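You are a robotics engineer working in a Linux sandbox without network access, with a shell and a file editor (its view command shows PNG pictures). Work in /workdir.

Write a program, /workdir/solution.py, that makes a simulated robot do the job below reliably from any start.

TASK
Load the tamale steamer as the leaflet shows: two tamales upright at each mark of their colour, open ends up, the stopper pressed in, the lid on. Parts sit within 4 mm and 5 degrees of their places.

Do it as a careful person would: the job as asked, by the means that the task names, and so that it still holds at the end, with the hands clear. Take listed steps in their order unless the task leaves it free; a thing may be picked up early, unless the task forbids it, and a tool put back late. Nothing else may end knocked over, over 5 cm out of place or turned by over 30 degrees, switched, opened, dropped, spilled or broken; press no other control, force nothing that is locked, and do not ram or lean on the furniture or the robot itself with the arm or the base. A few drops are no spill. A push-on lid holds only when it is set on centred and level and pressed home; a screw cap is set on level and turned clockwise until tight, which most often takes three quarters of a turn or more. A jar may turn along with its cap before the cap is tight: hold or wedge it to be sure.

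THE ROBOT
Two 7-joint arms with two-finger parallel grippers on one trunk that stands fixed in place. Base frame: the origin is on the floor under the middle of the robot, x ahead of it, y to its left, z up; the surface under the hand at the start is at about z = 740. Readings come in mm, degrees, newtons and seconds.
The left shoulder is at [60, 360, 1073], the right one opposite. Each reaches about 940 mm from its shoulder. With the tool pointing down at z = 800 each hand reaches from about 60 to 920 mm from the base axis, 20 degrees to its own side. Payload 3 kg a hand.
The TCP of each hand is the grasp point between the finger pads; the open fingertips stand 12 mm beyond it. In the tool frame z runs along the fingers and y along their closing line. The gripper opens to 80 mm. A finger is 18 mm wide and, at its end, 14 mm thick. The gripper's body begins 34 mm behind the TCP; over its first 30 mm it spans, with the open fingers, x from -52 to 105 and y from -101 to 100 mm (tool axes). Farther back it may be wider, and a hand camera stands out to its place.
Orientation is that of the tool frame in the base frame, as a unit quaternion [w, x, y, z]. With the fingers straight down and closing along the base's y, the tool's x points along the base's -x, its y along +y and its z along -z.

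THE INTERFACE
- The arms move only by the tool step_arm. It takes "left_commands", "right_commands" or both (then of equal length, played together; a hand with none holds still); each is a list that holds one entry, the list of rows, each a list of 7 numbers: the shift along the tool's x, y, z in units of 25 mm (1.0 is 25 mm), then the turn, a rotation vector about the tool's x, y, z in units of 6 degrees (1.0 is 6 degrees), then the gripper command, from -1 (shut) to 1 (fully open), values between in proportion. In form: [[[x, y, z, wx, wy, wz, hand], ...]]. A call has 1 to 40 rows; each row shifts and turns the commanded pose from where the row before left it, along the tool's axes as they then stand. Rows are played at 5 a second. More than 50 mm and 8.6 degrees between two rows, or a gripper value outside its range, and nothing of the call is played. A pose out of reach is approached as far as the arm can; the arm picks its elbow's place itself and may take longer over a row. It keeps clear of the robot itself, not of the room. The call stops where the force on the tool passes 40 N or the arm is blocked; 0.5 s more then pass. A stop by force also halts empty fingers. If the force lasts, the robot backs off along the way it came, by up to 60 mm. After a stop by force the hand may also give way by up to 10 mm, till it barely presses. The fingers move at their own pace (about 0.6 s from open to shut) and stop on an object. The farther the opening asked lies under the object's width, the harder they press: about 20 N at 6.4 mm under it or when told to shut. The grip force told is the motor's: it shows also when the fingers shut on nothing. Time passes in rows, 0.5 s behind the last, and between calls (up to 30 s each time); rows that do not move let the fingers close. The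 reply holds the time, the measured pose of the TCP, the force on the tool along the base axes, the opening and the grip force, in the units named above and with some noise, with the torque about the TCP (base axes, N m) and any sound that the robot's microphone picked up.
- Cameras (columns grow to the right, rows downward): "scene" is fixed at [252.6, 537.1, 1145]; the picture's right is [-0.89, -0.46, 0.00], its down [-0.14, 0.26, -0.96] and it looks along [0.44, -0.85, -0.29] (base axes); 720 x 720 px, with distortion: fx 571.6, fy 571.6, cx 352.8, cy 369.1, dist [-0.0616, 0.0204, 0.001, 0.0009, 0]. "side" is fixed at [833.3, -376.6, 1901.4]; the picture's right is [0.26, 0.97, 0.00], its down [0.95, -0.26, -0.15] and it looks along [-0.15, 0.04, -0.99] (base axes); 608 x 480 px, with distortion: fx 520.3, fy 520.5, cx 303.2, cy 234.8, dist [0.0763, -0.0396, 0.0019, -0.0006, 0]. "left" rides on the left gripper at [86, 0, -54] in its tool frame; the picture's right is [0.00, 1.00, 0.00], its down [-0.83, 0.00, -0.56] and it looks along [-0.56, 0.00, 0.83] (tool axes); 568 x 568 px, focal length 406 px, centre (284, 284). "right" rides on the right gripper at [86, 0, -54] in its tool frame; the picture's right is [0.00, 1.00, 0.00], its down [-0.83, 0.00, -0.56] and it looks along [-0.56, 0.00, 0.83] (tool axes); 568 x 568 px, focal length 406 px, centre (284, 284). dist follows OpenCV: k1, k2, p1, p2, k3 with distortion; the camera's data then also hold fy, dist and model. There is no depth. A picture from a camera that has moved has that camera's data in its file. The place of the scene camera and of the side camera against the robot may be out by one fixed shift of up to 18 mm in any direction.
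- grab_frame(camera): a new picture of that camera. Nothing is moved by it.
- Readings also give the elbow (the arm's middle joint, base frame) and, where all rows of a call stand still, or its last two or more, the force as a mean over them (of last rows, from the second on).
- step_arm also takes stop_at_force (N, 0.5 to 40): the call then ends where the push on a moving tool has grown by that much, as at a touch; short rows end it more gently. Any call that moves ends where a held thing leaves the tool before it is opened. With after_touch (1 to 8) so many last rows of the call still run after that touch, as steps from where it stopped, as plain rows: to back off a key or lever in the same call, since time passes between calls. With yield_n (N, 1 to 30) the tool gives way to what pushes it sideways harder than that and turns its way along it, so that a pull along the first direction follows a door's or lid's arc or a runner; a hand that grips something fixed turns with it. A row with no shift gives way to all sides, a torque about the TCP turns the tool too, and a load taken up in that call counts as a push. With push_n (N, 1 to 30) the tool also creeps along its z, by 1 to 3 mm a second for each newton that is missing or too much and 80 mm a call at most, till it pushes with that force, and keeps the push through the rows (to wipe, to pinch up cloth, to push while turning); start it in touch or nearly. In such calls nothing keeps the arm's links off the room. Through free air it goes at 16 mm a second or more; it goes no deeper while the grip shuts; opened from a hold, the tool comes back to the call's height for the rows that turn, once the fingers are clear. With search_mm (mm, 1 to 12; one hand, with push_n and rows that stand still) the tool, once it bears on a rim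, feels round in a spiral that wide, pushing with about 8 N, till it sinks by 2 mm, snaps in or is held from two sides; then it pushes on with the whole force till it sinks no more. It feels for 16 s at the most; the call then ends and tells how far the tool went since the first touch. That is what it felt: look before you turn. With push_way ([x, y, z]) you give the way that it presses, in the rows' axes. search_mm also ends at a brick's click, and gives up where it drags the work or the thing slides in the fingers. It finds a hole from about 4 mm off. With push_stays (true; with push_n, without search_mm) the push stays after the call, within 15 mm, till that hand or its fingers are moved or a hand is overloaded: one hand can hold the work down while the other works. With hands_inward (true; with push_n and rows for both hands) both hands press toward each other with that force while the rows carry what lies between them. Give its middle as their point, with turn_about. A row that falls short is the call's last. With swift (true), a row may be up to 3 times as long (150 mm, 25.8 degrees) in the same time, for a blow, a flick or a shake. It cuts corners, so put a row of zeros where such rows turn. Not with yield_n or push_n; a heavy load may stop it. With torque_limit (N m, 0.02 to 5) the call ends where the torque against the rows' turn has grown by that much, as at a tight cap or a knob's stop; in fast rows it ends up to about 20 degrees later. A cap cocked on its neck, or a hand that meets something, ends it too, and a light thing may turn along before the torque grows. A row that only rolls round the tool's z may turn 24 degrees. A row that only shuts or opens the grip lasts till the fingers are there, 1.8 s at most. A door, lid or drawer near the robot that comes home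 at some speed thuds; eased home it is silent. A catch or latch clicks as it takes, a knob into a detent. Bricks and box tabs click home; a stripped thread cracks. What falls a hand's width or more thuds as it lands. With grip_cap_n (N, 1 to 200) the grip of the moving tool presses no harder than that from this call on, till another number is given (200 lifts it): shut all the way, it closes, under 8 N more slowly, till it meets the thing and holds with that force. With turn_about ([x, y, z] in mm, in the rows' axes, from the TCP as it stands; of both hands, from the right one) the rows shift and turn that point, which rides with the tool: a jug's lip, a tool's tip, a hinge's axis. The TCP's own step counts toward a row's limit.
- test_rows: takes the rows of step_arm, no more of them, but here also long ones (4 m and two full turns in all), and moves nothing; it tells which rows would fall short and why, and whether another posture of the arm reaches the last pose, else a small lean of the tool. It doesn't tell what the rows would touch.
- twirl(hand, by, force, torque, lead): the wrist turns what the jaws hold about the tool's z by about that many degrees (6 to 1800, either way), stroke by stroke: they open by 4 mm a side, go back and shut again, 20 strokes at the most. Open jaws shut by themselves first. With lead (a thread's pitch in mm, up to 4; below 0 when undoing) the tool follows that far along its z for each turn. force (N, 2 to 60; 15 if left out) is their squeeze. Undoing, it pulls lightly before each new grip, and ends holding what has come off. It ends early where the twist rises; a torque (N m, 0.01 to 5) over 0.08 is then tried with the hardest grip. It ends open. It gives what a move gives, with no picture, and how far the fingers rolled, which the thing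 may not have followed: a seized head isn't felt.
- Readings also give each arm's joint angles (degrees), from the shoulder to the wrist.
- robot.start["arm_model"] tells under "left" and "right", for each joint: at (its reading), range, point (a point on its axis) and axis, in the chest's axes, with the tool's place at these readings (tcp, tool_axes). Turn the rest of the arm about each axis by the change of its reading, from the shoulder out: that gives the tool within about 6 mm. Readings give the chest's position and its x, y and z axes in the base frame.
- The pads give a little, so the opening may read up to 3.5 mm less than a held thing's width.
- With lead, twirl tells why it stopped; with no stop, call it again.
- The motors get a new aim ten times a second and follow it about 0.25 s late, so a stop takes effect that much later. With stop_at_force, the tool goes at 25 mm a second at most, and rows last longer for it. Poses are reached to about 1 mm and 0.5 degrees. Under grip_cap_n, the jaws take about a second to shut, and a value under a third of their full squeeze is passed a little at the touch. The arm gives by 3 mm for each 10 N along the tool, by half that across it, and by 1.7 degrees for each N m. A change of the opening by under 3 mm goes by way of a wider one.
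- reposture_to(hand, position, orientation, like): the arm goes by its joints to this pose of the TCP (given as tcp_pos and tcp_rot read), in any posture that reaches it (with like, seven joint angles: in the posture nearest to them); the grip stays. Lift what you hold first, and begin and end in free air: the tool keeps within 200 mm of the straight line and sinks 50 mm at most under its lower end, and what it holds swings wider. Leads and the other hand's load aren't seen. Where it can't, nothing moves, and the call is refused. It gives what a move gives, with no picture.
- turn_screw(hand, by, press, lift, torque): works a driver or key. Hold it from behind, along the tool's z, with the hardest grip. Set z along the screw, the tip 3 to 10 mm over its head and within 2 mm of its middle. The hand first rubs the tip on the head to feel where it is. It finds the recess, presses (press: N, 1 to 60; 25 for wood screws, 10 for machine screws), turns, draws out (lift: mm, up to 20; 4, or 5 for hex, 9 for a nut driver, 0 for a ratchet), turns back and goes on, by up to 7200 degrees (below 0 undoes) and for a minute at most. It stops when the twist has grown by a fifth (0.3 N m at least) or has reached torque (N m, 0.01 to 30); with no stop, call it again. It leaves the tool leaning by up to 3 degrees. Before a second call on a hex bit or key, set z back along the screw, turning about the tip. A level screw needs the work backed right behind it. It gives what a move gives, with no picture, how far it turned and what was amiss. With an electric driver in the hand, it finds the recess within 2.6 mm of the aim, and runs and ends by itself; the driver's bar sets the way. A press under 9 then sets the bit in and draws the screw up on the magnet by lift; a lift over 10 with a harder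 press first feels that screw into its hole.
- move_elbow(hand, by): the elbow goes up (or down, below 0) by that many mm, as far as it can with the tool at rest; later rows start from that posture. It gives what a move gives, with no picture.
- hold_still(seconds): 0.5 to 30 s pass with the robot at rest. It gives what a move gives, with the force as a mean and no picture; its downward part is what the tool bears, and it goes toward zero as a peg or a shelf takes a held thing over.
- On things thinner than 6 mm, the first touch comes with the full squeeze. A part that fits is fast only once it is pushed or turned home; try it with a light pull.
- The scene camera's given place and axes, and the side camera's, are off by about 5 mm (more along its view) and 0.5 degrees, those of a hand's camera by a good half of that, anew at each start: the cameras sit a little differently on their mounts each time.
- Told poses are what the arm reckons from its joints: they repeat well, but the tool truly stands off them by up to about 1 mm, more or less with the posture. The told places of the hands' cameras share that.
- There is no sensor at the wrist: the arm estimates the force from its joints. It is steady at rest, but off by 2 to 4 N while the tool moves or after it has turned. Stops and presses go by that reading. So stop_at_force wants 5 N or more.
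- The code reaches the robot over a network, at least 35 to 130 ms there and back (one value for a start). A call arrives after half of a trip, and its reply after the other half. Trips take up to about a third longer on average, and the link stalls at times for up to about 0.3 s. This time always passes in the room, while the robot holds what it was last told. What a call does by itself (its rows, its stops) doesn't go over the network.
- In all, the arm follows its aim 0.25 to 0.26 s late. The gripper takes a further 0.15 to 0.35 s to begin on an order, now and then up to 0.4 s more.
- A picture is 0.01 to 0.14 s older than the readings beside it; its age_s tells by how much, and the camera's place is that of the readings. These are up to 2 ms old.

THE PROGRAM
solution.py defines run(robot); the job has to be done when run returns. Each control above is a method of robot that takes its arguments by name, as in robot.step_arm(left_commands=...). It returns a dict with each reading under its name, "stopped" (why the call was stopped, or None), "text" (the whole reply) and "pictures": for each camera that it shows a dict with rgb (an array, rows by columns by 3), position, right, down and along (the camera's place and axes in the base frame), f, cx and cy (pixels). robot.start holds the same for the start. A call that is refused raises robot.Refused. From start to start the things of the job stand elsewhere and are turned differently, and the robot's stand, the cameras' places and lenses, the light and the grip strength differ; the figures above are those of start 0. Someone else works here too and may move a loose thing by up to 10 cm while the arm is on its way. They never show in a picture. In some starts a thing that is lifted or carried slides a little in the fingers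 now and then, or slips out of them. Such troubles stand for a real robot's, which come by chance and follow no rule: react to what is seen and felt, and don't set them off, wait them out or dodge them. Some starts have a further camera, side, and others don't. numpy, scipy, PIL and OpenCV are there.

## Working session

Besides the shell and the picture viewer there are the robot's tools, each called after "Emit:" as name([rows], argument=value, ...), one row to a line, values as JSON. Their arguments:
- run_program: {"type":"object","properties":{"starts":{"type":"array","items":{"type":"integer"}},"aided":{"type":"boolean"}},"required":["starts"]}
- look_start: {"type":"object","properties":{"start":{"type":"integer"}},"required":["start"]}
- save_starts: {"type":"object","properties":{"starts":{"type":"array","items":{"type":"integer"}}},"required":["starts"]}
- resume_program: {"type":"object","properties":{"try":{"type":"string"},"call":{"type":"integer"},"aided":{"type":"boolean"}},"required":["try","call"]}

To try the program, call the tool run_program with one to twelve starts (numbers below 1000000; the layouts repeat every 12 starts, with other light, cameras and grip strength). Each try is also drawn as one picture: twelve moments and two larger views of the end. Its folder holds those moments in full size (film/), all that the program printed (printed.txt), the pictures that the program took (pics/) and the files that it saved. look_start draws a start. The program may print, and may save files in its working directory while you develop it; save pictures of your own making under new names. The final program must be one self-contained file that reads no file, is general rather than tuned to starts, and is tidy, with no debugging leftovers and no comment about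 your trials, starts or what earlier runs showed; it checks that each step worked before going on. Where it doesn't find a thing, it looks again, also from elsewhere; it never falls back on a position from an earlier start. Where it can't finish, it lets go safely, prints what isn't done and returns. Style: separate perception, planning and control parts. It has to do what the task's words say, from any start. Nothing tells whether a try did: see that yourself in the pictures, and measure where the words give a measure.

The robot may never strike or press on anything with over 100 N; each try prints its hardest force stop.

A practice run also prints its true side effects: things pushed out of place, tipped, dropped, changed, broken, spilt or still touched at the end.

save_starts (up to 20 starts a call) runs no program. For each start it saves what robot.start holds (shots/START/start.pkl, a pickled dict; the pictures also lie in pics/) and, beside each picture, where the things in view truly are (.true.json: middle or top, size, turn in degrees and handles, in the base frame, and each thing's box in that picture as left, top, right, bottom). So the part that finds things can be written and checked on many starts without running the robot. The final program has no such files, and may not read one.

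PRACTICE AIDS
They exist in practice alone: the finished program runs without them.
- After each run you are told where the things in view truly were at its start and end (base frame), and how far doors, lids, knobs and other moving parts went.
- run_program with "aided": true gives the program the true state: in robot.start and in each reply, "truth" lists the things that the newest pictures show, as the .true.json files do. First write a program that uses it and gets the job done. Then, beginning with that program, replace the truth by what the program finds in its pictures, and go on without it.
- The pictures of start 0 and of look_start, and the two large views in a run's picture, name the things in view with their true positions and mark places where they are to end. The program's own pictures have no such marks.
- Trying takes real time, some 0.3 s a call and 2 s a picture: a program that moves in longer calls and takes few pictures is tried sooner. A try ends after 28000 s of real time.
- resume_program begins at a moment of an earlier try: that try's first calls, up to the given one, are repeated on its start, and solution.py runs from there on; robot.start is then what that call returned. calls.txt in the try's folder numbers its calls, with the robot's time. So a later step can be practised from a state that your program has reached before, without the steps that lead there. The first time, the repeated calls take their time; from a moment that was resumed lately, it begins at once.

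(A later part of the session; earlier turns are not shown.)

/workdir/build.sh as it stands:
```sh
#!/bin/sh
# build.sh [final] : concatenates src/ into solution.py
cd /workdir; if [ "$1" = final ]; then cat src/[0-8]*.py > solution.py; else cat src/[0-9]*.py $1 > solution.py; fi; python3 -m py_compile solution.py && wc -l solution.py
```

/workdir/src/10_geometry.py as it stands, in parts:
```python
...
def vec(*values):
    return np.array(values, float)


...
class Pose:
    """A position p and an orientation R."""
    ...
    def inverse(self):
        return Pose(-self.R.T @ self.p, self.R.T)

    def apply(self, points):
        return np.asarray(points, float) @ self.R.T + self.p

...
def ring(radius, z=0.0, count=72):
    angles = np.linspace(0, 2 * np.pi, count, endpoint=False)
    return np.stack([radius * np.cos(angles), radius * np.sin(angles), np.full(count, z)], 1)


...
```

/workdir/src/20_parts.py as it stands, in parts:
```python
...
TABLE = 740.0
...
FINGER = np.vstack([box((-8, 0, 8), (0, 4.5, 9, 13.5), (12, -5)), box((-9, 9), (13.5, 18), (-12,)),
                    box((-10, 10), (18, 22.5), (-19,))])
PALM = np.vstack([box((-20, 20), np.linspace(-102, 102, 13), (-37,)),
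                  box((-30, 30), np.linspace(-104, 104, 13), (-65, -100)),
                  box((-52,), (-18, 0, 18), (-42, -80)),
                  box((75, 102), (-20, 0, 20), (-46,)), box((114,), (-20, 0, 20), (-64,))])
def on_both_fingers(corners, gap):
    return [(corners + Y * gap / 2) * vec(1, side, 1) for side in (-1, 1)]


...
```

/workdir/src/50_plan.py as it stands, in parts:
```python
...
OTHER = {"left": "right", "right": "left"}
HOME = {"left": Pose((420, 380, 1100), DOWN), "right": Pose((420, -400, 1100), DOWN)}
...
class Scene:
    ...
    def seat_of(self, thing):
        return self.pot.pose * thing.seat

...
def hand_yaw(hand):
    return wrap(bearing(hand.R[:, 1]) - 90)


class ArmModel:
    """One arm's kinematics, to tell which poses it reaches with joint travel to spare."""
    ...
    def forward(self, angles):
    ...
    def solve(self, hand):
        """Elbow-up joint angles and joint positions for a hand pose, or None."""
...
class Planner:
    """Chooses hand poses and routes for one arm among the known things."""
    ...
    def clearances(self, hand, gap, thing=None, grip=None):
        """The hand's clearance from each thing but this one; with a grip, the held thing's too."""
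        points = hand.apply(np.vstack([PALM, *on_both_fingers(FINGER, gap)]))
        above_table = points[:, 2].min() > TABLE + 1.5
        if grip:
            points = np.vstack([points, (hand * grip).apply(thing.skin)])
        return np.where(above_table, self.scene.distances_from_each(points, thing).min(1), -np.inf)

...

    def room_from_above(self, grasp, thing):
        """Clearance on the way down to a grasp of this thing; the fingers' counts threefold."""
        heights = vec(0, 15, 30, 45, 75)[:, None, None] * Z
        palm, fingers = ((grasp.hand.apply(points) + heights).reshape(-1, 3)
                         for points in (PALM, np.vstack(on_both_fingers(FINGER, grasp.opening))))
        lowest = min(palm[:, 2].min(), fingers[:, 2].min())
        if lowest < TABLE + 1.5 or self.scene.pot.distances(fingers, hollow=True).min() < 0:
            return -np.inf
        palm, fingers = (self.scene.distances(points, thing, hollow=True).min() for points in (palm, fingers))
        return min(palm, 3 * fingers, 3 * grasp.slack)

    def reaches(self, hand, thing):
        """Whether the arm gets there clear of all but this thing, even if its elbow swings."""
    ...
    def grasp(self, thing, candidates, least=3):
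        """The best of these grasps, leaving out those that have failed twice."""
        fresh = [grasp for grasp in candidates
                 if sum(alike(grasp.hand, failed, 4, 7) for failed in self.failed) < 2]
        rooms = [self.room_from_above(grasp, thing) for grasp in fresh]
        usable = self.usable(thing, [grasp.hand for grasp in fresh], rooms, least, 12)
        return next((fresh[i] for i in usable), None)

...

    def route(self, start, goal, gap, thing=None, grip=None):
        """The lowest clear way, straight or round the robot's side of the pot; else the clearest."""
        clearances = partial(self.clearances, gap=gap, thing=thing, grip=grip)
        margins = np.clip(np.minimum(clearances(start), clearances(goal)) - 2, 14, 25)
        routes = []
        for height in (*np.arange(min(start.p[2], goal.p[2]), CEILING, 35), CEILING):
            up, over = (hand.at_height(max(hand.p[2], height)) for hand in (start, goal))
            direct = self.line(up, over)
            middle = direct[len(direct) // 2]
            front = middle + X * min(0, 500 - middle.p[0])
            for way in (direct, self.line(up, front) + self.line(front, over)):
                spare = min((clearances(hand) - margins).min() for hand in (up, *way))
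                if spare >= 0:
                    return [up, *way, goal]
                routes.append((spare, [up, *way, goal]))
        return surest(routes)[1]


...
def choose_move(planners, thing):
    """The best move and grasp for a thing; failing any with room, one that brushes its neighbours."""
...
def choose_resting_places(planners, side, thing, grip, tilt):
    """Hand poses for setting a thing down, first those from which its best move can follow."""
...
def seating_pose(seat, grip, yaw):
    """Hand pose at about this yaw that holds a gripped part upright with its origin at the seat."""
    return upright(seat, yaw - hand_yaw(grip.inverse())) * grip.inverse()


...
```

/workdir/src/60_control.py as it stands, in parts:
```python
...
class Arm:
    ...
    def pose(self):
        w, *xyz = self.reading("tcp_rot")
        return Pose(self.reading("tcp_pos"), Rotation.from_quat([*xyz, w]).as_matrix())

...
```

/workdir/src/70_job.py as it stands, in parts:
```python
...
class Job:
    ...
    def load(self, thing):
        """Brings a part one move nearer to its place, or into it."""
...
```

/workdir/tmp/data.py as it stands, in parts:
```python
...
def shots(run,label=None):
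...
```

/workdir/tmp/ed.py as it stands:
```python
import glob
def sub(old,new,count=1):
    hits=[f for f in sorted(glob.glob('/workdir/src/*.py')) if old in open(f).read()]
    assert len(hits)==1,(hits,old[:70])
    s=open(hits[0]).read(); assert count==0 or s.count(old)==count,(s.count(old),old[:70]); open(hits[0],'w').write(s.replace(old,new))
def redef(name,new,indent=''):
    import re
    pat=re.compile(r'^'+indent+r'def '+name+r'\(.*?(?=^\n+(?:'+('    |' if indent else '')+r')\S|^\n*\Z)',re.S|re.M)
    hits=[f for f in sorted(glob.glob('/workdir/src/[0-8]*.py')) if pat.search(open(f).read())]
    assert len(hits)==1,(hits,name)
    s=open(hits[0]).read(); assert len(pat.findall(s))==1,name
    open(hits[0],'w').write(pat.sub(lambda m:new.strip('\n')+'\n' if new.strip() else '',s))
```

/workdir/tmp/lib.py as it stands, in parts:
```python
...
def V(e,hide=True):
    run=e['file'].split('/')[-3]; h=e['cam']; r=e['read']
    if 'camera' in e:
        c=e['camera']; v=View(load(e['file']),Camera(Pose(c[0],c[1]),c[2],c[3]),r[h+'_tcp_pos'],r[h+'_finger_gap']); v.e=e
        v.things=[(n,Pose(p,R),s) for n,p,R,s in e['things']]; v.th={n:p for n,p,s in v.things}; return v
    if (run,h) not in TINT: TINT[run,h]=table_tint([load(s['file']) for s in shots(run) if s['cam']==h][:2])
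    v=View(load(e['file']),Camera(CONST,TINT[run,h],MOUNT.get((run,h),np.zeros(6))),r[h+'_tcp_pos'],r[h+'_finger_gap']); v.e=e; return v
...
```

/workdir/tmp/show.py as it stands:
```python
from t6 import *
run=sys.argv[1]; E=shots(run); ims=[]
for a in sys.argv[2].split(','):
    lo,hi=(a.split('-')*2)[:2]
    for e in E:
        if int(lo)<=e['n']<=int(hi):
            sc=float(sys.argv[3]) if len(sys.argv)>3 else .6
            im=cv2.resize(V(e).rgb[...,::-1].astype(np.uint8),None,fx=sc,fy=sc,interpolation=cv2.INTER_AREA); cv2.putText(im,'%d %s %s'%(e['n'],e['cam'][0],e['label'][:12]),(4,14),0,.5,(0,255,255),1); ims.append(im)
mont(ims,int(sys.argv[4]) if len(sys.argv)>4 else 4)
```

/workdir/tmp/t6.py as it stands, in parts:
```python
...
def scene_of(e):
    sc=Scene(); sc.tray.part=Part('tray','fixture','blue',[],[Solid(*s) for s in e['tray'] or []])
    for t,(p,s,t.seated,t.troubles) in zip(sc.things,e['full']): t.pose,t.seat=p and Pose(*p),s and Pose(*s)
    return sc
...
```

```bash
cd /workdir/tmp; cat > t19.py <<'EOF'
from t6 import *
st=pickle.load(open('../shots/1/start.pkl','rb'))
e=[e for e in shots('038_start210') if e['n']<=467][-1]; sc=scene_of([e for e in shots('038_start210') if e['n']>467][0])
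P={k:Planner(ArmModel(st,k),sc,HOME[OTHER[k]].p) for k in OTHER}
t=sc.parts[8]; print(t.pose.p); m,g=choose_move(P,t); print(g.hand.p,hand_yaw(g.hand),180-g.hand.tilt,g.opening,P['right'].room_from_above(g,t))
h=V(e).hand
R=P['right'].route(h,g.hand+Z*45,80)
for q in [h]+R+[g.hand+Z*k for k in (90,80,60,45,20,0)]: print(q.p,round(hand_yaw(q)),round(180-q.tilt),P['right'].clearances(q,80)[:4])
T,pts,_=P['right'].model.forward(vec(-24,28,19,116,-15,37,26)); print(T.p,hand_yaw(T),180-T.tilt,P['right'].clearances(T,80)[:4])
for e in shots('038_start209'):
    if e['n']>604: sc=scene_of(e); print(e['n'],e['label'],e['cam'],e['read'][e['cam']+'_tcp_pos'],sc.lid.pose.p,[(t['name'][-5:],t['centre'],t['yaw']) for t in e['truth'] if 'pot' in t['name'] or 'wide' in t['name']])
EOF
python3 t19.py; python3 show.py 038_start210 465-474 0.6 4
```

```text
[ 681.47 -416.73  759.33]
[ 655.22 -406.97  766.33] -20.384109674381534 8.537736562175269e-07 54 3.20648992017216
[ 671.  -412.8  902.8] -20 0 [ 31.85 480.38 185.45 139.26]
[ 671.  -412.8  902.8] -20 0 [ 31.85 480.38 185.45 139.26]
[ 655.22 -406.97  881.33] -20 0 [ 17.49 468.94 193.35 117.77]
[ 655.22 -406.97  811.33] -20 0 [-13.81 450.46 169.41  48.41]
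[ 655.22 -406.97  856.33] -20 0 [ -7.51 461.21 184.8   92.89]
[ 655.22 -406.97  846.33] -20 0 [-10.01 458.46 181.38  82.96]
[ 655.22 -406.97  826.33] -20 0 [-10.01 453.57 174.54  63.15]
[ 655.22 -406.97  811.33] -20 0 [-13.81 450.46 169.41  48.41]
[ 655.22 -406.97  786.33] -20 0 [-13.81 446.34 160.86  24.53]
[ 655.22 -406.97  766.33] -20 0 [-13.81 442.91 154.02  10.4 ]
[ 662.61 -415.62  857.83] -21.18488334296569 1.252670647599956 [ -5.33 469.27 178.52  94.95]
605 look_into_pot right [741.6, -198.8, 1006.6] [880.57 -14.32 741.82] [('vider', [766.0, -240.0, 816.0], -90.0), ('r pot', [747.0, -240.0, 820.0], -90.0)]
607 close_view right [782.4, 31.5, 957.3] [880.57 -14.32 741.82] [('vider', [766.0, -240.0, 816.0], -90.0), ('r pot', [747.0, -240.0, 820.0], -90.0)]
609 close_view right [777.1, -42.6, 958.6] [880.83 -14.65 740.02] [('vider', [766.0, -240.0, 816.0], -90.0), ('r pot', [747.0, -240.0, 820.0], -90.0)]
622 close_view right [782.4, 30.6, 958.2] [880.89 -14.96 739.7 ] [('vider', [766.0, -240.0, 816.0], -90.0), ('r pot', [747.0, -240.0, 820.0], -90.0)]
624 close_view right [771.8, -34.6, 978.7] [822.2  -30.05 739.99] [('vider', [766.0, -240.0, 816.0], -90.0), ('r pot', [747.0, -240.0, 820.0], -90.0)]
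626 close_view right [785.8, -67.3, 979.2] [822.38 -30.57 739.97] [('vider', [766.0, -240.0, 816.0], -90.0), ('r pot', [747.0, -240.0, 820.0], -90.0)]
640 close_view right [453.5, -38.0, 978.8] [500.09 -59.35 740.82] [('vider', [769.0, -243.0, 816.0], -92.0)]
642 close_view right [464.1, -95.2, 978.3] [500.27 -59.32 740.09] [('vider', [769.0, -243.0, 816.0], -92.0), ('r pot', [750.0, -241.0, 820.0], -92.0)]
652 view_from_the_side left [680.3, -26.4, 1052.9] [ 764.78 -240.41  924.22] [('vider', [769.0, -243.0, 816.0], -92.0), ('r pot', [750.0, -241.0, 820.0], -92.0)]
653 lower_into_pot right [764.9, -240.2, 970.0] [ 764.78 -240.41  924.22] [('vider', [769.0, -243.0, 816.0], -92.0), ('r pot', [750.0, -241.0, 820.0], -92.0)]
661 inspect right [744.2, -276.0, 1099.0] [ 766.6  -239.73  890.13] [('vider', [769.0, -243.0, 816.0], -92.0), ('r pot', [750.0, -241.0, 820.0], -92.0)]
```

View /workdir/tmp/m.png

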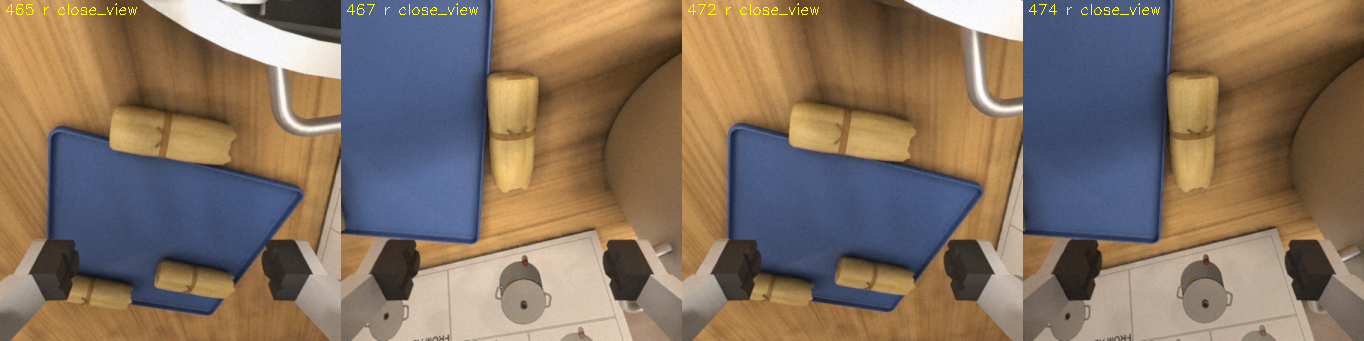

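```bash
cd /workdir; sed -n 268,283p runs/038_start209/calls.txt | tr '\n' ';'; echo; sed -n 420,432p runs/038_start207/calls.txt | tr '\n' ';'; echo; grep -h "felt.*pitch 50" runs/03[0-8]*/printed.txt | awk '{for(i=1;i<=NF;i++) if($i=="left") printf "%s ", $(i+1)}'; cd tmp; cat > t19.py <<'EOF'
from t6 import *
for run,a,b in (('038_start209',150,345),('038_start207',270,440)):
  for e in shots(run):
    if a<e['n']<b and e['label']=='close_view' and e['read']['right_tcp_pos'][1]>-300: print(e['n'],np.round(e['read']['right_tcp_pos']),np.round(e['read']['right_joint angles']))
EOF
python3 t19.py
```

```text
268 496.2 s step_arm;269 497.9 s step_arm;270 499.3 s step_arm;271 503.7 s step_arm;272 504.7 s step_arm;273 505.7 s step_arm;274 507.1 s step_arm;275 508.1 s step_arm;276 509.1 s step_arm;277 510.8 s step_arm;278 511.9 s step_arm;279 513.0 s step_arm;280 514.2 s step_arm;281 515.6 s step_arm;282 521.8 s step_arm;283 521.9 s grab_frame;
420 774.3 s step_arm;421 778.7 s step_arm;422 779.7 s step_arm;423 780.7 s step_arm;424 782.0 s step_arm;425 783.1 s step_arm;426 784.1 s step_arm;427 785.7 s step_arm;428 786.7 s step_arm;429 787.8 s step_arm;430 789.0 s step_arm;431 790.4 s step_arm;432 796.7 s step_arm;
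27.2 27.2 27.0 27.9 28.2 28.0 28.2 28.2 28.2 152 [490. -55. 906.] [ 73.  14. -38. 132.  14.  38.  46.]
154 [494. -70. 901.] [ 62.  12. -28. 133.  10.  37. -33.]
168 [489. -57. 935.] [ 48.   8. -12. 131.   2.  42.  50.]
170 [494. -70. 935.] [ 40.   7.  -6. 132.   1.  41. -31.]
208 [490. -56. 901.] [ 85.  17. -49. 132.  21.  38.  40.]
210 [495. -71. 900.] [ 71.  14. -37. 132.  14.  38. -36.]
225 [490. -57. 935.] [ 54.   8. -19. 131.   4.  41.  47.]
227 [494. -70. 934.] [ 50.   7. -17. 132.   3.  41. -34.]
260 [490. -56. 900.] [ 83.  17. -47. 131.  20.  39.  42.]
262 [495. -72. 900.] [ 69.  13. -35. 133.  13.  37. -36.]
283 [ 430. -136.  935.] [-13. -10.  45. 149.  11.  38.  38.]
285 [ 436. -150.  935.] [ -4.  -8.  34. 150.   8.  38. -41.]
321 [489. -56. 900.] [ 25.  12.  10. 132.  -4.  36.  58.]
323 [495. -70. 900.] [ 15.  12.  19. 132.  -6.  37. -22.]
336 [489. -56. 937.] [  7.   8.  29. 132.  -6.  41.  54.]
338 [494. -70. 936.] [  0.   8.  34. 132.  -7.  41. -26.]
286 [490. -56. 900.] [ 20.  12.  15. 132.  -5.  36.  59.]
288 [494. -69. 900.] [ 10.  12.  24. 132.  -8.  37. -20.]
310 [ 429. -136.  935.] [  4.  -8.  28. 149.   6.  38.  42.]
312 [ 434. -148.  935.] [ 10.  -8.  20. 150.   4.  38. -38.]
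355 [491. -56. 901.] [ 39.  12.  -3. 132.   1.  37.  54.]
357 [494. -71. 900.] [ 28.  11.   5. 133.  -2.  36. -25.]
370 [488. -56. 934.] [ 25.   8.  10. 131.  -2.  42.  52.]
372 [494. -71. 936.] [ 19.   7.  15. 132.  -3.  41. -29.]
412 [489. -56. 900.] [ 43.  11.  -8. 132.   3.  36.  54.]
414 [494. -69. 900.] [ 33.  11.   1. 133.  -1.  36. -26.]
433 [ 430. -137.  936.] [-49. -41.  82. 145.  52.  56.   9.]
435 [ 436. -148.  936.] [-44. -24.  75. 148.  34.  44. -60.]
```

```bash
cd /workdir; grep -A3 -B2 "272 505" runs/038_start209/printed.txt | cut -c1-250; cat > solution.py <<'EOF'
import numpy as np
from scipy.spatial.transform import Rotation
def run(robot):
    r=robot.start
    def show(r): print(r['right_tcp_pos'],r['right_ft_force'],r['right_wrist_torque'],np.round(r['right_joint angles']),r['right_finger_gap'],r['stopped'])
    show(r)
    g=robot.grab_frame(camera='right'); print([(t['centre'],t['tilt']) for t in g['truth'] if 'tamale' in t['name']])
    w,*xyz=r['right_tcp_rot']; R=Rotation.from_quat([*xyz,w]).as_matrix(); d=R.T@np.array([0,0,-4.5])/25
    for i in range(2):
        r=robot.step_arm(right_commands=[[[*d,0,0,0,-1]]*3+[[0]*6+[-1]]],stop_at_force=7); show(r)
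    show(robot.hold_still(seconds=.5))
    g=robot.grab_frame(camera='scene'); print([(t['centre'],t['tilt']) for t in g['truth'] if 'tamale' in t['name']])
EOF
```

```text
  [245 451] judge banana True [ 0.9 -0.9  0. ] [0.  0.  0.5] sup 0.99 pot [ 765.8 -239.8  741.2] -0.1  0.0 err [0.4 0.3 1.2] (135.0 0)
  [245 451] STEP banana leaf tamale 6 
  [272 505] felt [502.3 -60.6 838. ] left 28.2 yaw 155 pitch 50 open 41
  [275 508] felt [501.5  20.2 838. ] left 28.2 yaw 155 pitch 50 open 41
  [278 512] felt [ 441.7 -141.   838. ] left 28.2 yaw 155 pitch 50 open 41
  [306 561] judge banana True [0.4 1.3 0. ] [ 0.   0.  -0.2] sup 0.91 pot [ 765.8 -239.8  741.1] -0.1  0.0 err [-0.2  0.3  1.1] (135.0 0)
```

Emit:
resume_program(try="038_start209", call=271, aided=true)

```text
start 209: the program ran to its end; ended at 507 s after 5 calls; force stops 0; side effects: ts tamale4 is still touched; picture: runs/039_start209/film.png
truly, at the start (base frame, mm): steaming rack middle [538.0, 71.0, 769.0], turned 43.0 degrees; wide divider middle [786.0, 145.0, 788.0], turned -1.0 degrees; narrow divider middle [786.0, 193.0, 788.0], turned -1.0 degrees; banana leaf tamale middle [611.0, -485.0, 760.0], turned -85.0 degrees; banana leaf tamale middle [744.0, -552.0, 760.0], turned -89.0 degrees; corn husk tamale middle [614.0, -555.0, 760.0], turned -86.0 degrees; corn husk tamale middle [621.0, -695.0, 760.0], turned -88.0 degrees; banana leaf tamale middle [617.0, -623.0, 760.0], turned -85.0 degrees; banana leaf tamale middle [750.0, -690.0, 760.0], turned -89.0 degrees; corn husk tamale middle [741.0, -480.0, 760.0], turned -86.0 degrees; corn husk tamale middle [747.0, -620.0, 760.0], turned -88.0 degrees; steamer lid middle [881.0, -14.0, 766.0], turned -92.0 degrees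; filler stopper middle [545.0, -223.0, 754.0], turned 56.0 degrees; cone strainer middle [160.0, -645.0, 765.0], turned -180.0 degrees; tamale tray middle [680.0, -587.0, 746.0], turned -87.0 degrees
truly, at the end (base frame, mm): steaming rack middle [765.0, -240.0, 773.0], turned 54.0 degrees; wide divider middle [766.0, -240.0, 816.0], turned -90.0 degrees; narrow divider middle [765.0, -240.0, 816.0], turned 180.0 degrees; banana leaf tamale middle [708.0, -216.0, 828.0], turned 135.0 degrees; banana leaf tamale middle [740.0, -182.0, 828.0], turned 135.0 degrees; corn husk tamale middle [614.0, -555.0, 760.0], turned -86.0 degrees; corn husk tamale middle [621.0, -695.0, 760.0], turned -88.0 degrees; banana leaf tamale middle [501.0, -60.0, 792.0], turned 65.0 degrees; banana leaf tamale middle [750.0, -690.0, 760.0], turned -89.0 degrees; corn husk tamale middle [741.0, -480.0, 760.0], turned -86.0 degrees; corn husk tamale middle [747.0, -620.0, 760.0], turned -88.0 degrees; steamer lid middle [881.0, -14.0, 766.0], turned -92.0 degrees; filler stopper middle [640.0, -240.0, 792.0], turned -25.0 degrees; steamer pot middle [747.0, -240.0, 820.0], turned -90.0 degrees; crank nut middle [545.0, 380.0, 748.0], turned -90.0 degrees; divider holder middle [786.0, 169.0, 751.0], turned -1.0 degrees
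[501.5, -59.7, 838.3] [1.3, 0.0, 2.9] [0.14, -0.08, 0.58] [  18.   38.    5.  103.   32.   79. -150.] 40.6 None
[([708.0, -216.0, 828.0], 0), ([740.0, -182.0, 828.0], 0), ([614.0, -555.0, 760.0], 90), ([621.0, -695.0, 760.0], 90), ([500.0, -59.0, 792.0], 1), ([750.0, -690.0, 760.0], 90), ([741.0, -480.0, 760.0], 90), ([747.0, -620.0, 760.0], 90)]
[502.4, -60.6, 838.2] [0.0, -1.4, -1.0] [0.03, 0.16, -0.11] [  18.   38.    5.  103.   32.   79. -150.] 40.6 stopped in row 2 (right hand): the force on the tool changed by as much as was asked; the commanded pose now lies on the row's line, as far along as the tool got
[502.1, -60.0, 838.0] [0.0, 1.5, 1.0] [-0.02, -0.16, 0.04] [  18.   37.    5.  103.   32.   79. -150.] 40.6 stopped in row 2 (right hand): the force on the tool changed by as much as was asked; the commanded pose now lies on the row's line, as far along as the tool got
[502.2, -60.1, 838.0] [0.5, 2.2, 1.0] [-0.11, -0.07, 0.14] [  18.   38.    5.  103.   32.   79. -150.] 40.6 None
[([708.0, -216.0, 828.0], 0), ([740.0, -182.0, 828.0], 0), ([614.0, -555.0, 760.0], 90), ([621.0, -695.0, 760.0], 90), ([501.0, -60.0, 792.0], 1), ([750.0, -690.0, 760.0], 90), ([741.0, -480.0, 760.0], 90), ([747.0, -620.0, 760.0], 90)]
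```

```bash
cd /workdir/tmp; cat > e1.py <<'EOF'
from ed import *
redef('room_from_above','''
    def room_from_above(self, grasp, thing):
        """Clearance on the way down to a grasp of this thing; the fingers' counts threefold."""
        heights, pot = vec(0, 15, 30, 45, 75)[:, None, None] * Z, self.scene.pot
        palm, fingers = ((grasp.hand.apply(points) + heights).reshape(-1, 3)
                         for points in (PALM, np.vstack(on_both_fingers(FINGER, grasp.opening))))
        if (min(palm[:, 2].min(), fingers[:, 2].min()) < TABLE + 1.5
                or pot.distances(fingers, hollow=True).min() < 0 or pot.distances(palm).min() < -1):
            return -np.inf
        distances = partial(self.scene.distances, ignore=thing, hollow=True)
        return min(distances(palm).min(), 3 * distances(fingers).min(), 3 * grasp.slack)
''','    ')
sub('''    def route(self, start, goal, gap, thing=None, grip=None):
        """The lowest clear way, straight or round the robot's side of the pot; else the clearest."""
        clearances = partial(self.clearances, gap=gap, thing=thing, grip=grip)
''','''    def way_out(self, start, clearances):
        """The nearest pose beside the start with nothing overhead, such as a handle of the pot."""
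        least = np.minimum(clearances(start) - 2, 8)
        for shift in (0, *ring(30.0, count=12), *ring(60.0, count=12)):
            aside = start + shift
            way = [start + shift / 2] + [aside + Z * up for up in range(0, 160, 12)]
            if all(all(clearances(hand) >= least) for hand in way) and self.model.solve(aside):
                return aside
        return start

    def route(self, start, goal, gap, thing=None, grip=None):
        """The lowest clear way, straight or round the robot's side of the pot; else the clearest."""
        clearances = partial(self.clearances, gap=gap, thing=thing, grip=grip)
        start = self.way_out(start, clearances) if thing else start
''')
sub('''                if spare >= 0:
                    return [up, *way, goal]
                routes.append((spare, [up, *way, goal]))
''','''                routes.append((spare, [start, up, *way, goal]))
                if spare >= 0:
                    return routes[-1][1]
''')
EOF
python3 e1.py; cat > t19.py <<'EOF'
from t6 import *
st=pickle.load(open('../shots/1/start.pkl','rb'))
sc=scene_of([e for e in shots('038_start210') if e['n']>467][0])
P={k:Planner(ArmModel(st,k),sc,HOME[OTHER[k]].p) for k in OTHER}
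t=sc.parts[8]; m,g=choose_move(P,t); print(g and (g.hand.p,hand_yaw(g.hand),180-g.hand.tilt,g.opening,P['right'].room_from_above(g,t)))
sc=scene_of([e for e in shots('038_start209') if e['n']==626][0])
P={k:Planner(ArmModel(st,k),sc,HOME[OTHER[k]].p) for k in OTHER}
for xy in ((822,-30),(850,-20),(840,-5),(852,-1),(833,1),(780,-25),(760,-20)):
    t=sc.lid; t.pose=Pose((*xy,740)); m,g=choose_move(P,t)
    if not m: print(xy,None); continue
    grip=g.hand.inverse()*t.pose; h=g.hand+Z*50; pl=P[m.side]
    goal=next(choose_resting_places(P,m.side,t,grip,0))+Z*35 if m.tilt==0 else seating_pose(sc.seat_of(t).p,grip,55)+Z*31
    t0=time.time(); R=pl.route(h,goal,32,t,grip); dt=time.time()-t0
    pts=[h]+R; c=min(pl.clearances(Pose(a.p+(b.p-a.p)*u,a.R),32,t,grip).min() for a,b in zip(pts,pts[1:]) for u in np.linspace(0,1,12))
    print(xy,m.side,m.tilt,R[0].p-h.p,'top',round(max(q.p[2] for q in R)),'min clear %.1f'%c,'%.1fs'%dt)
EOF
python3 t19.py
```

```text
(array([ 636.47, -400.01,  775.33]), -20.384109674381534, 36.0, 47, np.float64(9.623766990832806))
(822, -30) left 0 [15.   25.98  0.  ] top 961 min clear 9.3 0.1s
(850, -20) left 0 [15.   25.98  0.  ] top 836 min clear 17.5 0.1s
(840, -5) left 0 [0. 0. 0.] top 856 min clear 11.9 0.0s
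(852, -1) left 0 [0. 0. 0.] top 961 min clear 17.9 0.1s
(833, 1) left 0 [0. 0. 0.] top 856 min clear 15.6 0.0s
(780, -25) right ready [-15.    25.98   0.  ] top 976 min clear 5.8 0.2s
(760, -20) right ready [15.   25.98  0.  ] top 976 min clear 10.8 0.1s
```

```bash
cd /workdir; ./build.sh
```

```text
2173 solution.py
```

Emit:
run_program(starts=[212,213,214,215,216,217,218,219], aided=true)

```text
start 212: the program ran to its end; ended at 1180 s after 618 calls; force stops 0; side effects: none; picture: runs/040_start212/film.png
truly, at the start (base frame, mm): steaming rack middle [655.0, -5.0, 769.0], turned -90.0 degrees; wide divider middle [678.0, 140.0, 788.0], turned 14.0 degrees; narrow divider middle [666.0, 186.0, 788.0], turned 14.0 degrees; banana leaf tamale middle [568.0, -472.0, 760.0], turned -76.0 degrees; banana leaf tamale middle [710.0, -517.0, 760.0], turned -80.0 degrees; corn husk tamale middle [582.0, -541.0, 760.0], turned -77.0 degrees; corn husk tamale middle [610.0, -678.0, 760.0], turned -79.0 degrees; banana leaf tamale middle [596.0, -607.0, 760.0], turned -76.0 degrees; banana leaf tamale middle [738.0, -652.0, 760.0], turned -80.0 degrees; corn husk tamale middle [696.0, -447.0, 760.0], turned -77.0 degrees; corn husk tamale middle [724.0, -584.0, 760.0], turned -79.0 degrees; steamer lid middle [870.0, -16.0, 766.0], turned -89.0 degrees; filler stopper middle [516.0, -189.0, 754.0], turned 64.0 degrees; cone strainer middle [160.0, -645.0, 765.0], turned -180.0 degrees; divider holder middle [672.0, 163.0, 751.0], turned 14.0 degrees; steamer pot middle [747.0, -240.0, 820.0], turned -90.0 degrees
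truly, at the end (base frame, mm): steaming rack middle [766.0, -240.0, 773.0], turned -80.0 degrees; wide divider middle [766.0, -239.0, 816.0], turned -90.0 degrees; narrow divider middle [766.0, -239.0, 816.0], turned 180.0 degrees; banana leaf tamale middle [708.0, -214.0, 828.0], turned 135.0 degrees; banana leaf tamale middle [742.0, -181.0, 828.0], turned 135.0 degrees; corn husk tamale middle [824.0, -215.0, 828.0], turned 44.0 degrees; corn husk tamale middle [708.0, -264.0, 828.0], turned 45.0 degrees; banana leaf tamale middle [824.0, -264.0, 828.0], turned 135.0 degrees; banana leaf tamale middle [790.0, -298.0, 828.0], turned 134.0 degrees; corn husk tamale middle [791.0, -181.0, 828.0], turned 45.0 degrees; corn husk tamale middle [742.0, -297.0, 828.0], turned 45.0 degrees; steamer lid middle [766.0, -240.0, 918.0], turned -95.0 degrees; filler stopper middle [640.0, -239.0, 792.0], turned -16.0 degrees; crank nut middle [545.0, 380.0, 748.0], turned -90.0 degrees; mill crank middle [547.0, 493.0, 777.0], turned -87.0 degrees; corn hopper middle [650.0, 370.0, 767.0], turned -90.0 degrees

start 213: the program ran to its end; ended at 1523 s after 769 calls; force stops 0; side effects: none; picture: runs/040_start213/film.png
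truly, at the start (base frame, mm): steaming rack middle [396.0, -89.0, 769.0], turned -1.0 degrees; wide divider middle [818.0, 134.0, 788.0], turned 9.0 degrees; narrow divider middle [811.0, 181.0, 788.0], turned 9.0 degrees; banana leaf tamale middle [613.0, -451.0, 760.0], turned -102.0 degrees; banana leaf tamale middle [721.0, -552.0, 760.0], turned -106.0 degrees; corn husk tamale middle [596.0, -518.0, 760.0], turned -103.0 degrees; corn husk tamale middle [562.0, -654.0, 760.0], turned -105.0 degrees; banana leaf tamale middle [580.0, -584.0, 760.0], turned -102.0 degrees; banana leaf tamale middle [688.0, -686.0, 760.0], turned -106.0 degrees; corn husk tamale middle [739.0, -483.0, 760.0], turned -103.0 degrees; corn husk tamale middle [705.0, -618.0, 760.0], turned -105.0 degrees; steamer lid middle [875.0, -20.0, 766.0], turned -90.0 degrees; filler stopper middle [589.0, -360.0, 754.0], turned 59.0 degrees; steamer pot middle [747.0, -240.0, 820.0], turned -90.0 degrees; tamale tray middle [650.0, -568.0, 746.0], turned -104.0 degrees; cone strainer middle [160.0, -645.0, 765.0], turned -180.0 degrees
truly, at the end (base frame, mm): steaming rack middle [766.0, -240.0, 773.0], turned 9.0 degrees; wide divider middle [766.0, -240.0, 816.0], turned -90.0 degrees; narrow divider middle [765.0, -239.0, 816.0], turned -180.0 degrees; banana leaf tamale middle [707.0, -215.0, 828.0], turned 135.0 degrees; banana leaf tamale middle [823.0, -263.0, 828.0], turned 136.0 degrees; corn husk tamale middle [790.0, -183.0, 828.0], turned 45.0 degrees; corn husk tamale middle [707.0, -265.0, 828.0], turned 45.0 degrees; banana leaf tamale middle [741.0, -183.0, 828.0], turned 135.0 degrees; banana leaf tamale middle [790.0, -298.0, 828.0], turned 135.0 degrees; corn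 husk tamale middle [823.0, -215.0, 828.0], turned 45.0 degrees; corn husk tamale middle [741.0, -298.0, 828.0], turned 45.0 degrees; steamer lid middle [765.0, -239.0, 918.0], turned -96.0 degrees; filler stopper middle [639.0, -240.0, 792.0], turned 115.0 degrees; crank nut middle [545.0, 380.0, 748.0], turned -90.0 degrees; mill crank middle [547.0, 493.0, 777.0], turned -87.0 degrees; corn hopper middle [650.0, 370.0, 767.0], turned -90.0 degrees

start 214: the program ran to its end; ended at 1171 s after 620 calls; force stops 0; side effects: none; picture: runs/040_start214/film.png
truly, at the start (base frame, mm): steaming rack middle [434.0, -112.0, 769.0], turned -22.0 degrees; wide divider middle [789.0, 161.0, 788.0], turned 25.0 degrees; narrow divider middle [769.0, 205.0, 788.0], turned 25.0 degrees; banana leaf tamale middle [610.0, -431.0, 760.0], turned -87.0 degrees; banana leaf tamale middle [741.0, -502.0, 760.0], turned -91.0 degrees; corn husk tamale middle [611.0, -501.0, 760.0], turned -88.0 degrees; corn husk tamale middle [613.0, -641.0, 760.0], turned -90.0 degrees; banana leaf tamale middle [612.0, -569.0, 760.0], turned -87.0 degrees; banana leaf tamale middle [743.0, -640.0, 760.0], turned -91.0 degrees; corn husk tamale middle [740.0, -430.0, 760.0], turned -88.0 degrees; corn husk tamale middle [742.0, -570.0, 760.0], turned -90.0 degrees; steamer lid middle [861.0, -11.0, 766.0], turned -86.0 degrees; filler stopper middle [586.0, -175.0, 754.0], turned 82.0 degrees; cone strainer middle [160.0, -645.0, 765.0], turned -180.0 degrees
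truly, at the end (base frame, mm): steaming rack middle [765.0, -240.0, 773.0], turned -11.0 degrees; wide divider middle [765.0, -239.0, 816.0], turned -90.0 degrees; narrow divider middle [765.0, -239.0, 816.0], turned 180.0 degrees; banana leaf tamale middle [708.0, -216.0, 828.0], turned 134.0 degrees; banana leaf tamale middle [741.0, -182.0, 828.0], turned 135.0 degrees; corn husk tamale middle [823.0, -215.0, 828.0], turned 44.0 degrees; corn husk tamale middle [708.0, -264.0, 828.0], turned 44.0 degrees; banana leaf tamale middle [824.0, -264.0, 828.0], turned 135.0 degrees; banana leaf tamale middle [791.0, -298.0, 828.0], turned 135.0 degrees; corn husk tamale middle [790.0, -182.0, 828.0], turned 45.0 degrees; corn husk tamale middle [740.0, -297.0, 828.0], turned 44.0 degrees; steamer lid middle [766.0, -240.0, 918.0], turned -93.0 degrees; filler stopper middle [639.0, -239.0, 792.0], turned 42.0 degrees; crank nut middle [545.0, 380.0, 748.0], turned -90.0 degrees; mill crank middle [547.0, 493.0, 777.0], turned -87.0 degrees; corn hopper middle [650.0, 370.0, 767.0], turned -90.0 degrees

start 215: the program ran to its end; ended at 1213 s after 648 calls; force stops 0; side effects: none; picture: runs/040_start215/film.png
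truly, at the start (base frame, mm): steaming rack middle [655.0, -5.0, 769.0], turned -90.0 degrees; wide divider middle [742.0, 133.0, 788.0], turned 8.0 degrees; narrow divider middle [735.0, 180.0, 788.0], turned 8.0 degrees; banana leaf tamale middle [622.0, -456.0, 760.0], turned -94.0 degrees; banana leaf tamale middle [744.0, -541.0, 760.0], turned -98.0 degrees; corn husk tamale middle [615.0, -525.0, 760.0], turned -95.0 degrees; corn husk tamale middle [601.0, -664.0, 760.0], turned -97.0 degrees; banana leaf tamale middle [609.0, -593.0, 760.0], turned -94.0 degrees; banana leaf tamale middle [731.0, -678.0, 760.0], turned -98.0 degrees; corn husk tamale middle [752.0, -469.0, 760.0], turned -95.0 degrees; corn husk tamale middle [738.0, -609.0, 760.0], turned -97.0 degrees; steamer lid middle [875.0, -20.0, 766.0], turned -90.0 degrees; filler stopper middle [457.0, -172.0, 754.0], turned 35.0 degrees; steamer pot middle [747.0, -240.0, 820.0], turned -90.0 degrees; divider holder middle [738.0, 157.0, 751.0], turned 8.0 degrees; cone strainer middle [160.0, -645.0, 765.0], turned -180.0 degrees
truly, at the end (base frame, mm): steaming rack middle [765.0, -241.0, 773.0], turned -80.0 degrees; wide divider middle [765.0, -239.0, 816.0], turned -90.0 degrees; narrow divider middle [765.0, -239.0, 816.0], turned -180.0 degrees; banana leaf tamale middle [707.0, -216.0, 828.0], turned 136.0 degrees; banana leaf tamale middle [739.0, -181.0, 828.0], turned 135.0 degrees; corn husk tamale middle [789.0, -182.0, 828.0], turned 45.0 degrees; corn husk tamale middle [707.0, -265.0, 828.0], turned 44.0 degrees; banana leaf tamale middle [823.0, -264.0, 828.0], turned 135.0 degrees; banana leaf tamale middle [789.0, -296.0, 828.0], turned 135.0 degrees; corn husk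 tamale middle [822.0, -215.0, 828.0], turned 45.0 degrees; corn husk tamale middle [741.0, -297.0, 828.0], turned 45.0 degrees; steamer lid middle [766.0, -239.0, 918.0], turned -93.0 degrees; filler stopper middle [639.0, -240.0, 792.0], turned -29.0 degrees; corn hopper middle [650.0, 370.0, 767.0], turned -90.0 degrees; bearing bush middle [610.0, 495.0, 751.0], turned -90.0 degrees

start 216: the program ran to its end; ended at 449 s after 282 calls; force stops 8, the hardest at 45 N; side effects: ts pot tipped; ts wide is still touched; picture: runs/040_start216/film.png
truly, at the start (base frame, mm): steaming rack middle [652.0, -23.0, 769.0], turned -86.0 degrees; wide divider middle [744.0, 98.0, 788.0], turned 2.0 degrees; narrow divider middle [742.0, 146.0, 788.0], turned 2.0 degrees; banana leaf tamale middle [611.0, -501.0, 760.0], turned -107.0 degrees; banana leaf tamale middle [711.0, -613.0, 760.0], turned -111.0 degrees; corn husk tamale middle [589.0, -568.0, 760.0], turned -108.0 degrees; corn husk tamale middle [543.0, -700.0, 760.0], turned -110.0 degrees; banana leaf tamale middle [566.0, -632.0, 760.0], turned -107.0 degrees; banana leaf tamale middle [666.0, -743.0, 760.0], turned -111.0 degrees; corn husk tamale middle [734.0, -545.0, 760.0], turned -108.0 degrees; corn husk tamale middle [688.0, -677.0, 760.0], turned -110.0 degrees; steamer lid middle [897.0, -59.0, 766.0], turned -92.0 degrees; filler stopper middle [481.0, -144.0, 754.0], turned 4.0 degrees; divider holder middle [743.0, 122.0, 751.0], turned 2.0 degrees; steamer pot middle [747.0, -290.0, 820.0], turned -90.0 degrees; cone strainer middle [160.0, -695.0, 765.0], turned -180.0 degrees
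truly, at the end (base frame, mm): steaming rack middle [590.0, -232.0, 829.0], turned 33.0 degrees; wide divider middle [483.0, -99.0, 841.0], turned -44.0 degrees; narrow divider middle [742.0, 146.0, 788.0], turned 2.0 degrees; banana leaf tamale middle [611.0, -501.0, 760.0], turned -107.0 degrees; banana leaf tamale middle [711.0, -613.0, 760.0], turned -111.0 degrees; corn husk tamale middle [589.0, -568.0, 760.0], turned -108.0 degrees; corn husk tamale middle [543.0, -700.0, 760.0], turned -110.0 degrees; banana leaf tamale middle [566.0, -632.0, 760.0], turned -107.0 degrees; banana leaf tamale middle [666.0, -743.0, 760.0], turned -111.0 degrees; corn husk tamale middle [734.0, -545.0, 760.0], turned -108.0 degrees; corn husk tamale middle [688.0, -677.0, 760.0], turned -110.0 degrees; steamer lid middle [897.0, -59.0, 766.0], turned -92.0 degrees; filler stopper middle [516.0, -261.0, 939.0], turned 33.0 degrees; steamer pot middle [556.0, -199.0, 856.0], turned 33.0 degrees; divider holder middle [743.0, 122.0, 751.0], turned 2.0 degrees; crank nut middle [545.0, 330.0, 748.0], turned -90.0 degrees

start 217: the program ran to its end; ended at 1400 s after 714 calls; force stops 0; side effects: none; picture: runs/040_start217/film.png
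truly, at the start (base frame, mm): steaming rack middle [504.0, -83.0, 769.0], turned 167.0 degrees; wide divider middle [804.0, 154.0, 788.0], turned 12.0 degrees; narrow divider middle [794.0, 201.0, 788.0], turned 12.0 degrees; banana leaf tamale middle [616.0, -446.0, 760.0], turned -104.0 degrees; banana leaf tamale middle [721.0, -552.0, 760.0], turned -108.0 degrees; corn husk tamale middle [597.0, -513.0, 760.0], turned -105.0 degrees; corn husk tamale middle [559.0, -648.0, 760.0], turned -107.0 degrees; banana leaf tamale middle [578.0, -579.0, 760.0], turned -104.0 degrees; banana leaf tamale middle [684.0, -684.0, 760.0], turned -108.0 degrees; corn husk tamale middle [741.0, -483.0, 760.0], turned -105.0 degrees; corn husk tamale middle [703.0, -617.0, 760.0], turned -107.0 degrees; steamer lid middle [872.0, -7.0, 766.0], turned -93.0 degrees; filler stopper middle [476.0, -312.0, 754.0], turned 87.0 degrees; cone strainer middle [160.0, -645.0, 765.0], turned -180.0 degrees
truly, at the end (base frame, mm): steaming rack middle [765.0, -240.0, 773.0], turned 177.0 degrees; wide divider middle [766.0, -240.0, 816.0], turned -90.0 degrees; narrow divider middle [766.0, -239.0, 816.0], turned -180.0 degrees; banana leaf tamale middle [708.0, -215.0, 828.0], turned 135.0 degrees; banana leaf tamale middle [824.0, -264.0, 828.0], turned 136.0 degrees; corn husk tamale middle [791.0, -183.0, 828.0], turned 44.0 degrees; corn husk tamale middle [742.0, -297.0, 828.0], turned 46.0 degrees; banana leaf tamale middle [741.0, -182.0, 828.0], turned 136.0 degrees; banana leaf tamale middle [789.0, -297.0, 828.0], turned 136.0 degrees; corn husk tamale middle [823.0, -215.0, 828.0], turned 45.0 degrees; corn husk tamale middle [708.0, -264.0, 828.0], turned 45.0 degrees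; steamer lid middle [766.0, -239.0, 918.0], turned -117.0 degrees; filler stopper middle [640.0, -240.0, 792.0], turned 28.0 degrees; crank nut middle [545.0, 380.0, 748.0], turned -90.0 degrees; mill crank middle [547.0, 493.0, 777.0], turned -87.0 degrees; corn hopper middle [650.0, 370.0, 767.0], turned -90.0 degrees

start 218: the program ran to its end; ended at 1409 s after 711 calls; force stops 0; side effects: none; picture: runs/040_start218/film.png
truly, at the start (base frame, mm): steaming rack middle [459.0, -214.0, 769.0], turned 179.0 degrees; wide divider middle [617.0, 116.0, 788.0], turned -36.0 degrees; narrow divider middle [645.0, 155.0, 788.0], turned -36.0 degrees; banana leaf tamale middle [539.0, -436.0, 760.0], turned -92.0 degrees; banana leaf tamale middle [663.0, -518.0, 760.0], turned -96.0 degrees; corn husk tamale middle [534.0, -506.0, 760.0], turned -93.0 degrees; corn husk tamale middle [524.0, -645.0, 760.0], turned -95.0 degrees; banana leaf tamale middle [529.0, -574.0, 760.0], turned -92.0 degrees; banana leaf tamale middle [653.0, -656.0, 760.0], turned -96.0 degrees; corn husk tamale middle [669.0, -446.0, 760.0], turned -93.0 degrees; corn husk tamale middle [659.0, -586.0, 760.0], turned -95.0 degrees; steamer lid middle [852.0, -1.0, 766.0], turned -89.0 degrees; filler stopper middle [551.0, -51.0, 754.0], turned 46.0 degrees; cone strainer middle [160.0, -645.0, 765.0], turned -180.0 degrees; divider holder middle [631.0, 136.0, 751.0], turned -36.0 degrees; tamale tray middle [595.0, -546.0, 746.0], turned -94.0 degrees
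truly, at the end (base frame, mm): steaming rack middle [765.0, -240.0, 773.0], turned -170.0 degrees; wide divider middle [765.0, -239.0, 816.0], turned -90.0 degrees; narrow divider middle [765.0, -239.0, 816.0], turned 180.0 degrees; banana leaf tamale middle [707.0, -215.0, 828.0], turned 136.0 degrees; banana leaf tamale middle [741.0, -181.0, 828.0], turned 135.0 degrees; corn husk tamale middle [823.0, -215.0, 828.0], turned 45.0 degrees; corn husk tamale middle [708.0, -264.0, 828.0], turned 45.0 degrees; banana leaf tamale middle [823.0, -264.0, 828.0], turned -45.0 degrees; banana leaf tamale middle [789.0, -297.0, 828.0], turned 135.0 degrees; corn husk tamale middle [791.0, -182.0, 828.0], turned 45.0 degrees; corn husk tamale middle [740.0, -297.0, 828.0], turned 45.0 degrees; steamer lid middle [766.0, -239.0, 918.0], turned -111.0 degrees; filler stopper middle [639.0, -239.0, 792.0], turned 26.0 degrees; corn hopper middle [650.0, 370.0, 767.0], turned -90.0 degrees; tamale tray middle [595.0, -546.0, 746.0], turned -94.0 degrees

start 219: the program ran to its end; ended at 1289 s after 660 calls; force stops 0; side effects: none; picture: runs/040_start219/film.png
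truly, at the start (base frame, mm): steaming rack middle [656.0, 21.0, 769.0], turned -88.0 degrees; wide divider middle [696.0, 153.0, 788.0], turned -3.0 degrees; narrow divider middle [699.0, 201.0, 788.0], turned -3.0 degrees; banana leaf tamale middle [609.0, -453.0, 760.0], turned -100.0 degrees; banana leaf tamale middle [721.0, -551.0, 760.0], turned -104.0 degrees; corn husk tamale middle [595.0, -521.0, 760.0], turned -101.0 degrees; corn husk tamale middle [565.0, -658.0, 760.0], turned -103.0 degrees; banana leaf tamale middle [580.0, -588.0, 760.0], turned -100.0 degrees; banana leaf tamale middle [692.0, -686.0, 760.0], turned -104.0 degrees; corn husk tamale middle [736.0, -481.0, 760.0], turned -101.0 degrees; corn husk tamale middle [707.0, -617.0, 760.0], turned -103.0 degrees; steamer lid middle [872.0, -5.0, 766.0], turned -95.0 degrees; filler stopper middle [515.0, -203.0, 754.0], turned -104.0 degrees; cone strainer middle [160.0, -645.0, 765.0], turned -180.0 degrees; tamale tray middle [650.0, -569.0, 746.0], turned -102.0 degrees; steamer pot middle [747.0, -240.0, 820.0], turned -90.0 degrees
truly, at the end (base frame, mm): steaming rack middle [764.0, -239.0, 773.0], turned -78.0 degrees; wide divider middle [765.0, -237.0, 816.0], turned -90.0 degrees; narrow divider middle [765.0, -238.0, 816.0], turned -180.0 degrees; banana leaf tamale middle [707.0, -214.0, 828.0], turned 135.0 degrees; banana leaf tamale middle [823.0, -263.0, 828.0], turned 136.0 degrees; corn husk tamale middle [790.0, -180.0, 828.0], turned 45.0 degrees; corn husk tamale middle [708.0, -263.0, 828.0], turned 45.0 degrees; banana leaf tamale middle [740.0, -181.0, 828.0], turned 135.0 degrees; banana leaf tamale middle [789.0, -297.0, 828.0], turned 136.0 degrees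; corn husk tamale middle [823.0, -214.0, 828.0], turned 44.0 degrees; corn husk tamale middle [741.0, -297.0, 828.0], turned 45.0 degrees; steamer lid middle [765.0, -238.0, 918.0], turned -99.0 degrees; filler stopper middle [639.0, -239.0, 792.0], turned 176.0 degrees; crank nut middle [545.0, 380.0, 748.0], turned -90.0 degrees; corn hopper middle [650.0, 370.0, 767.0], turned -90.0 degrees
```

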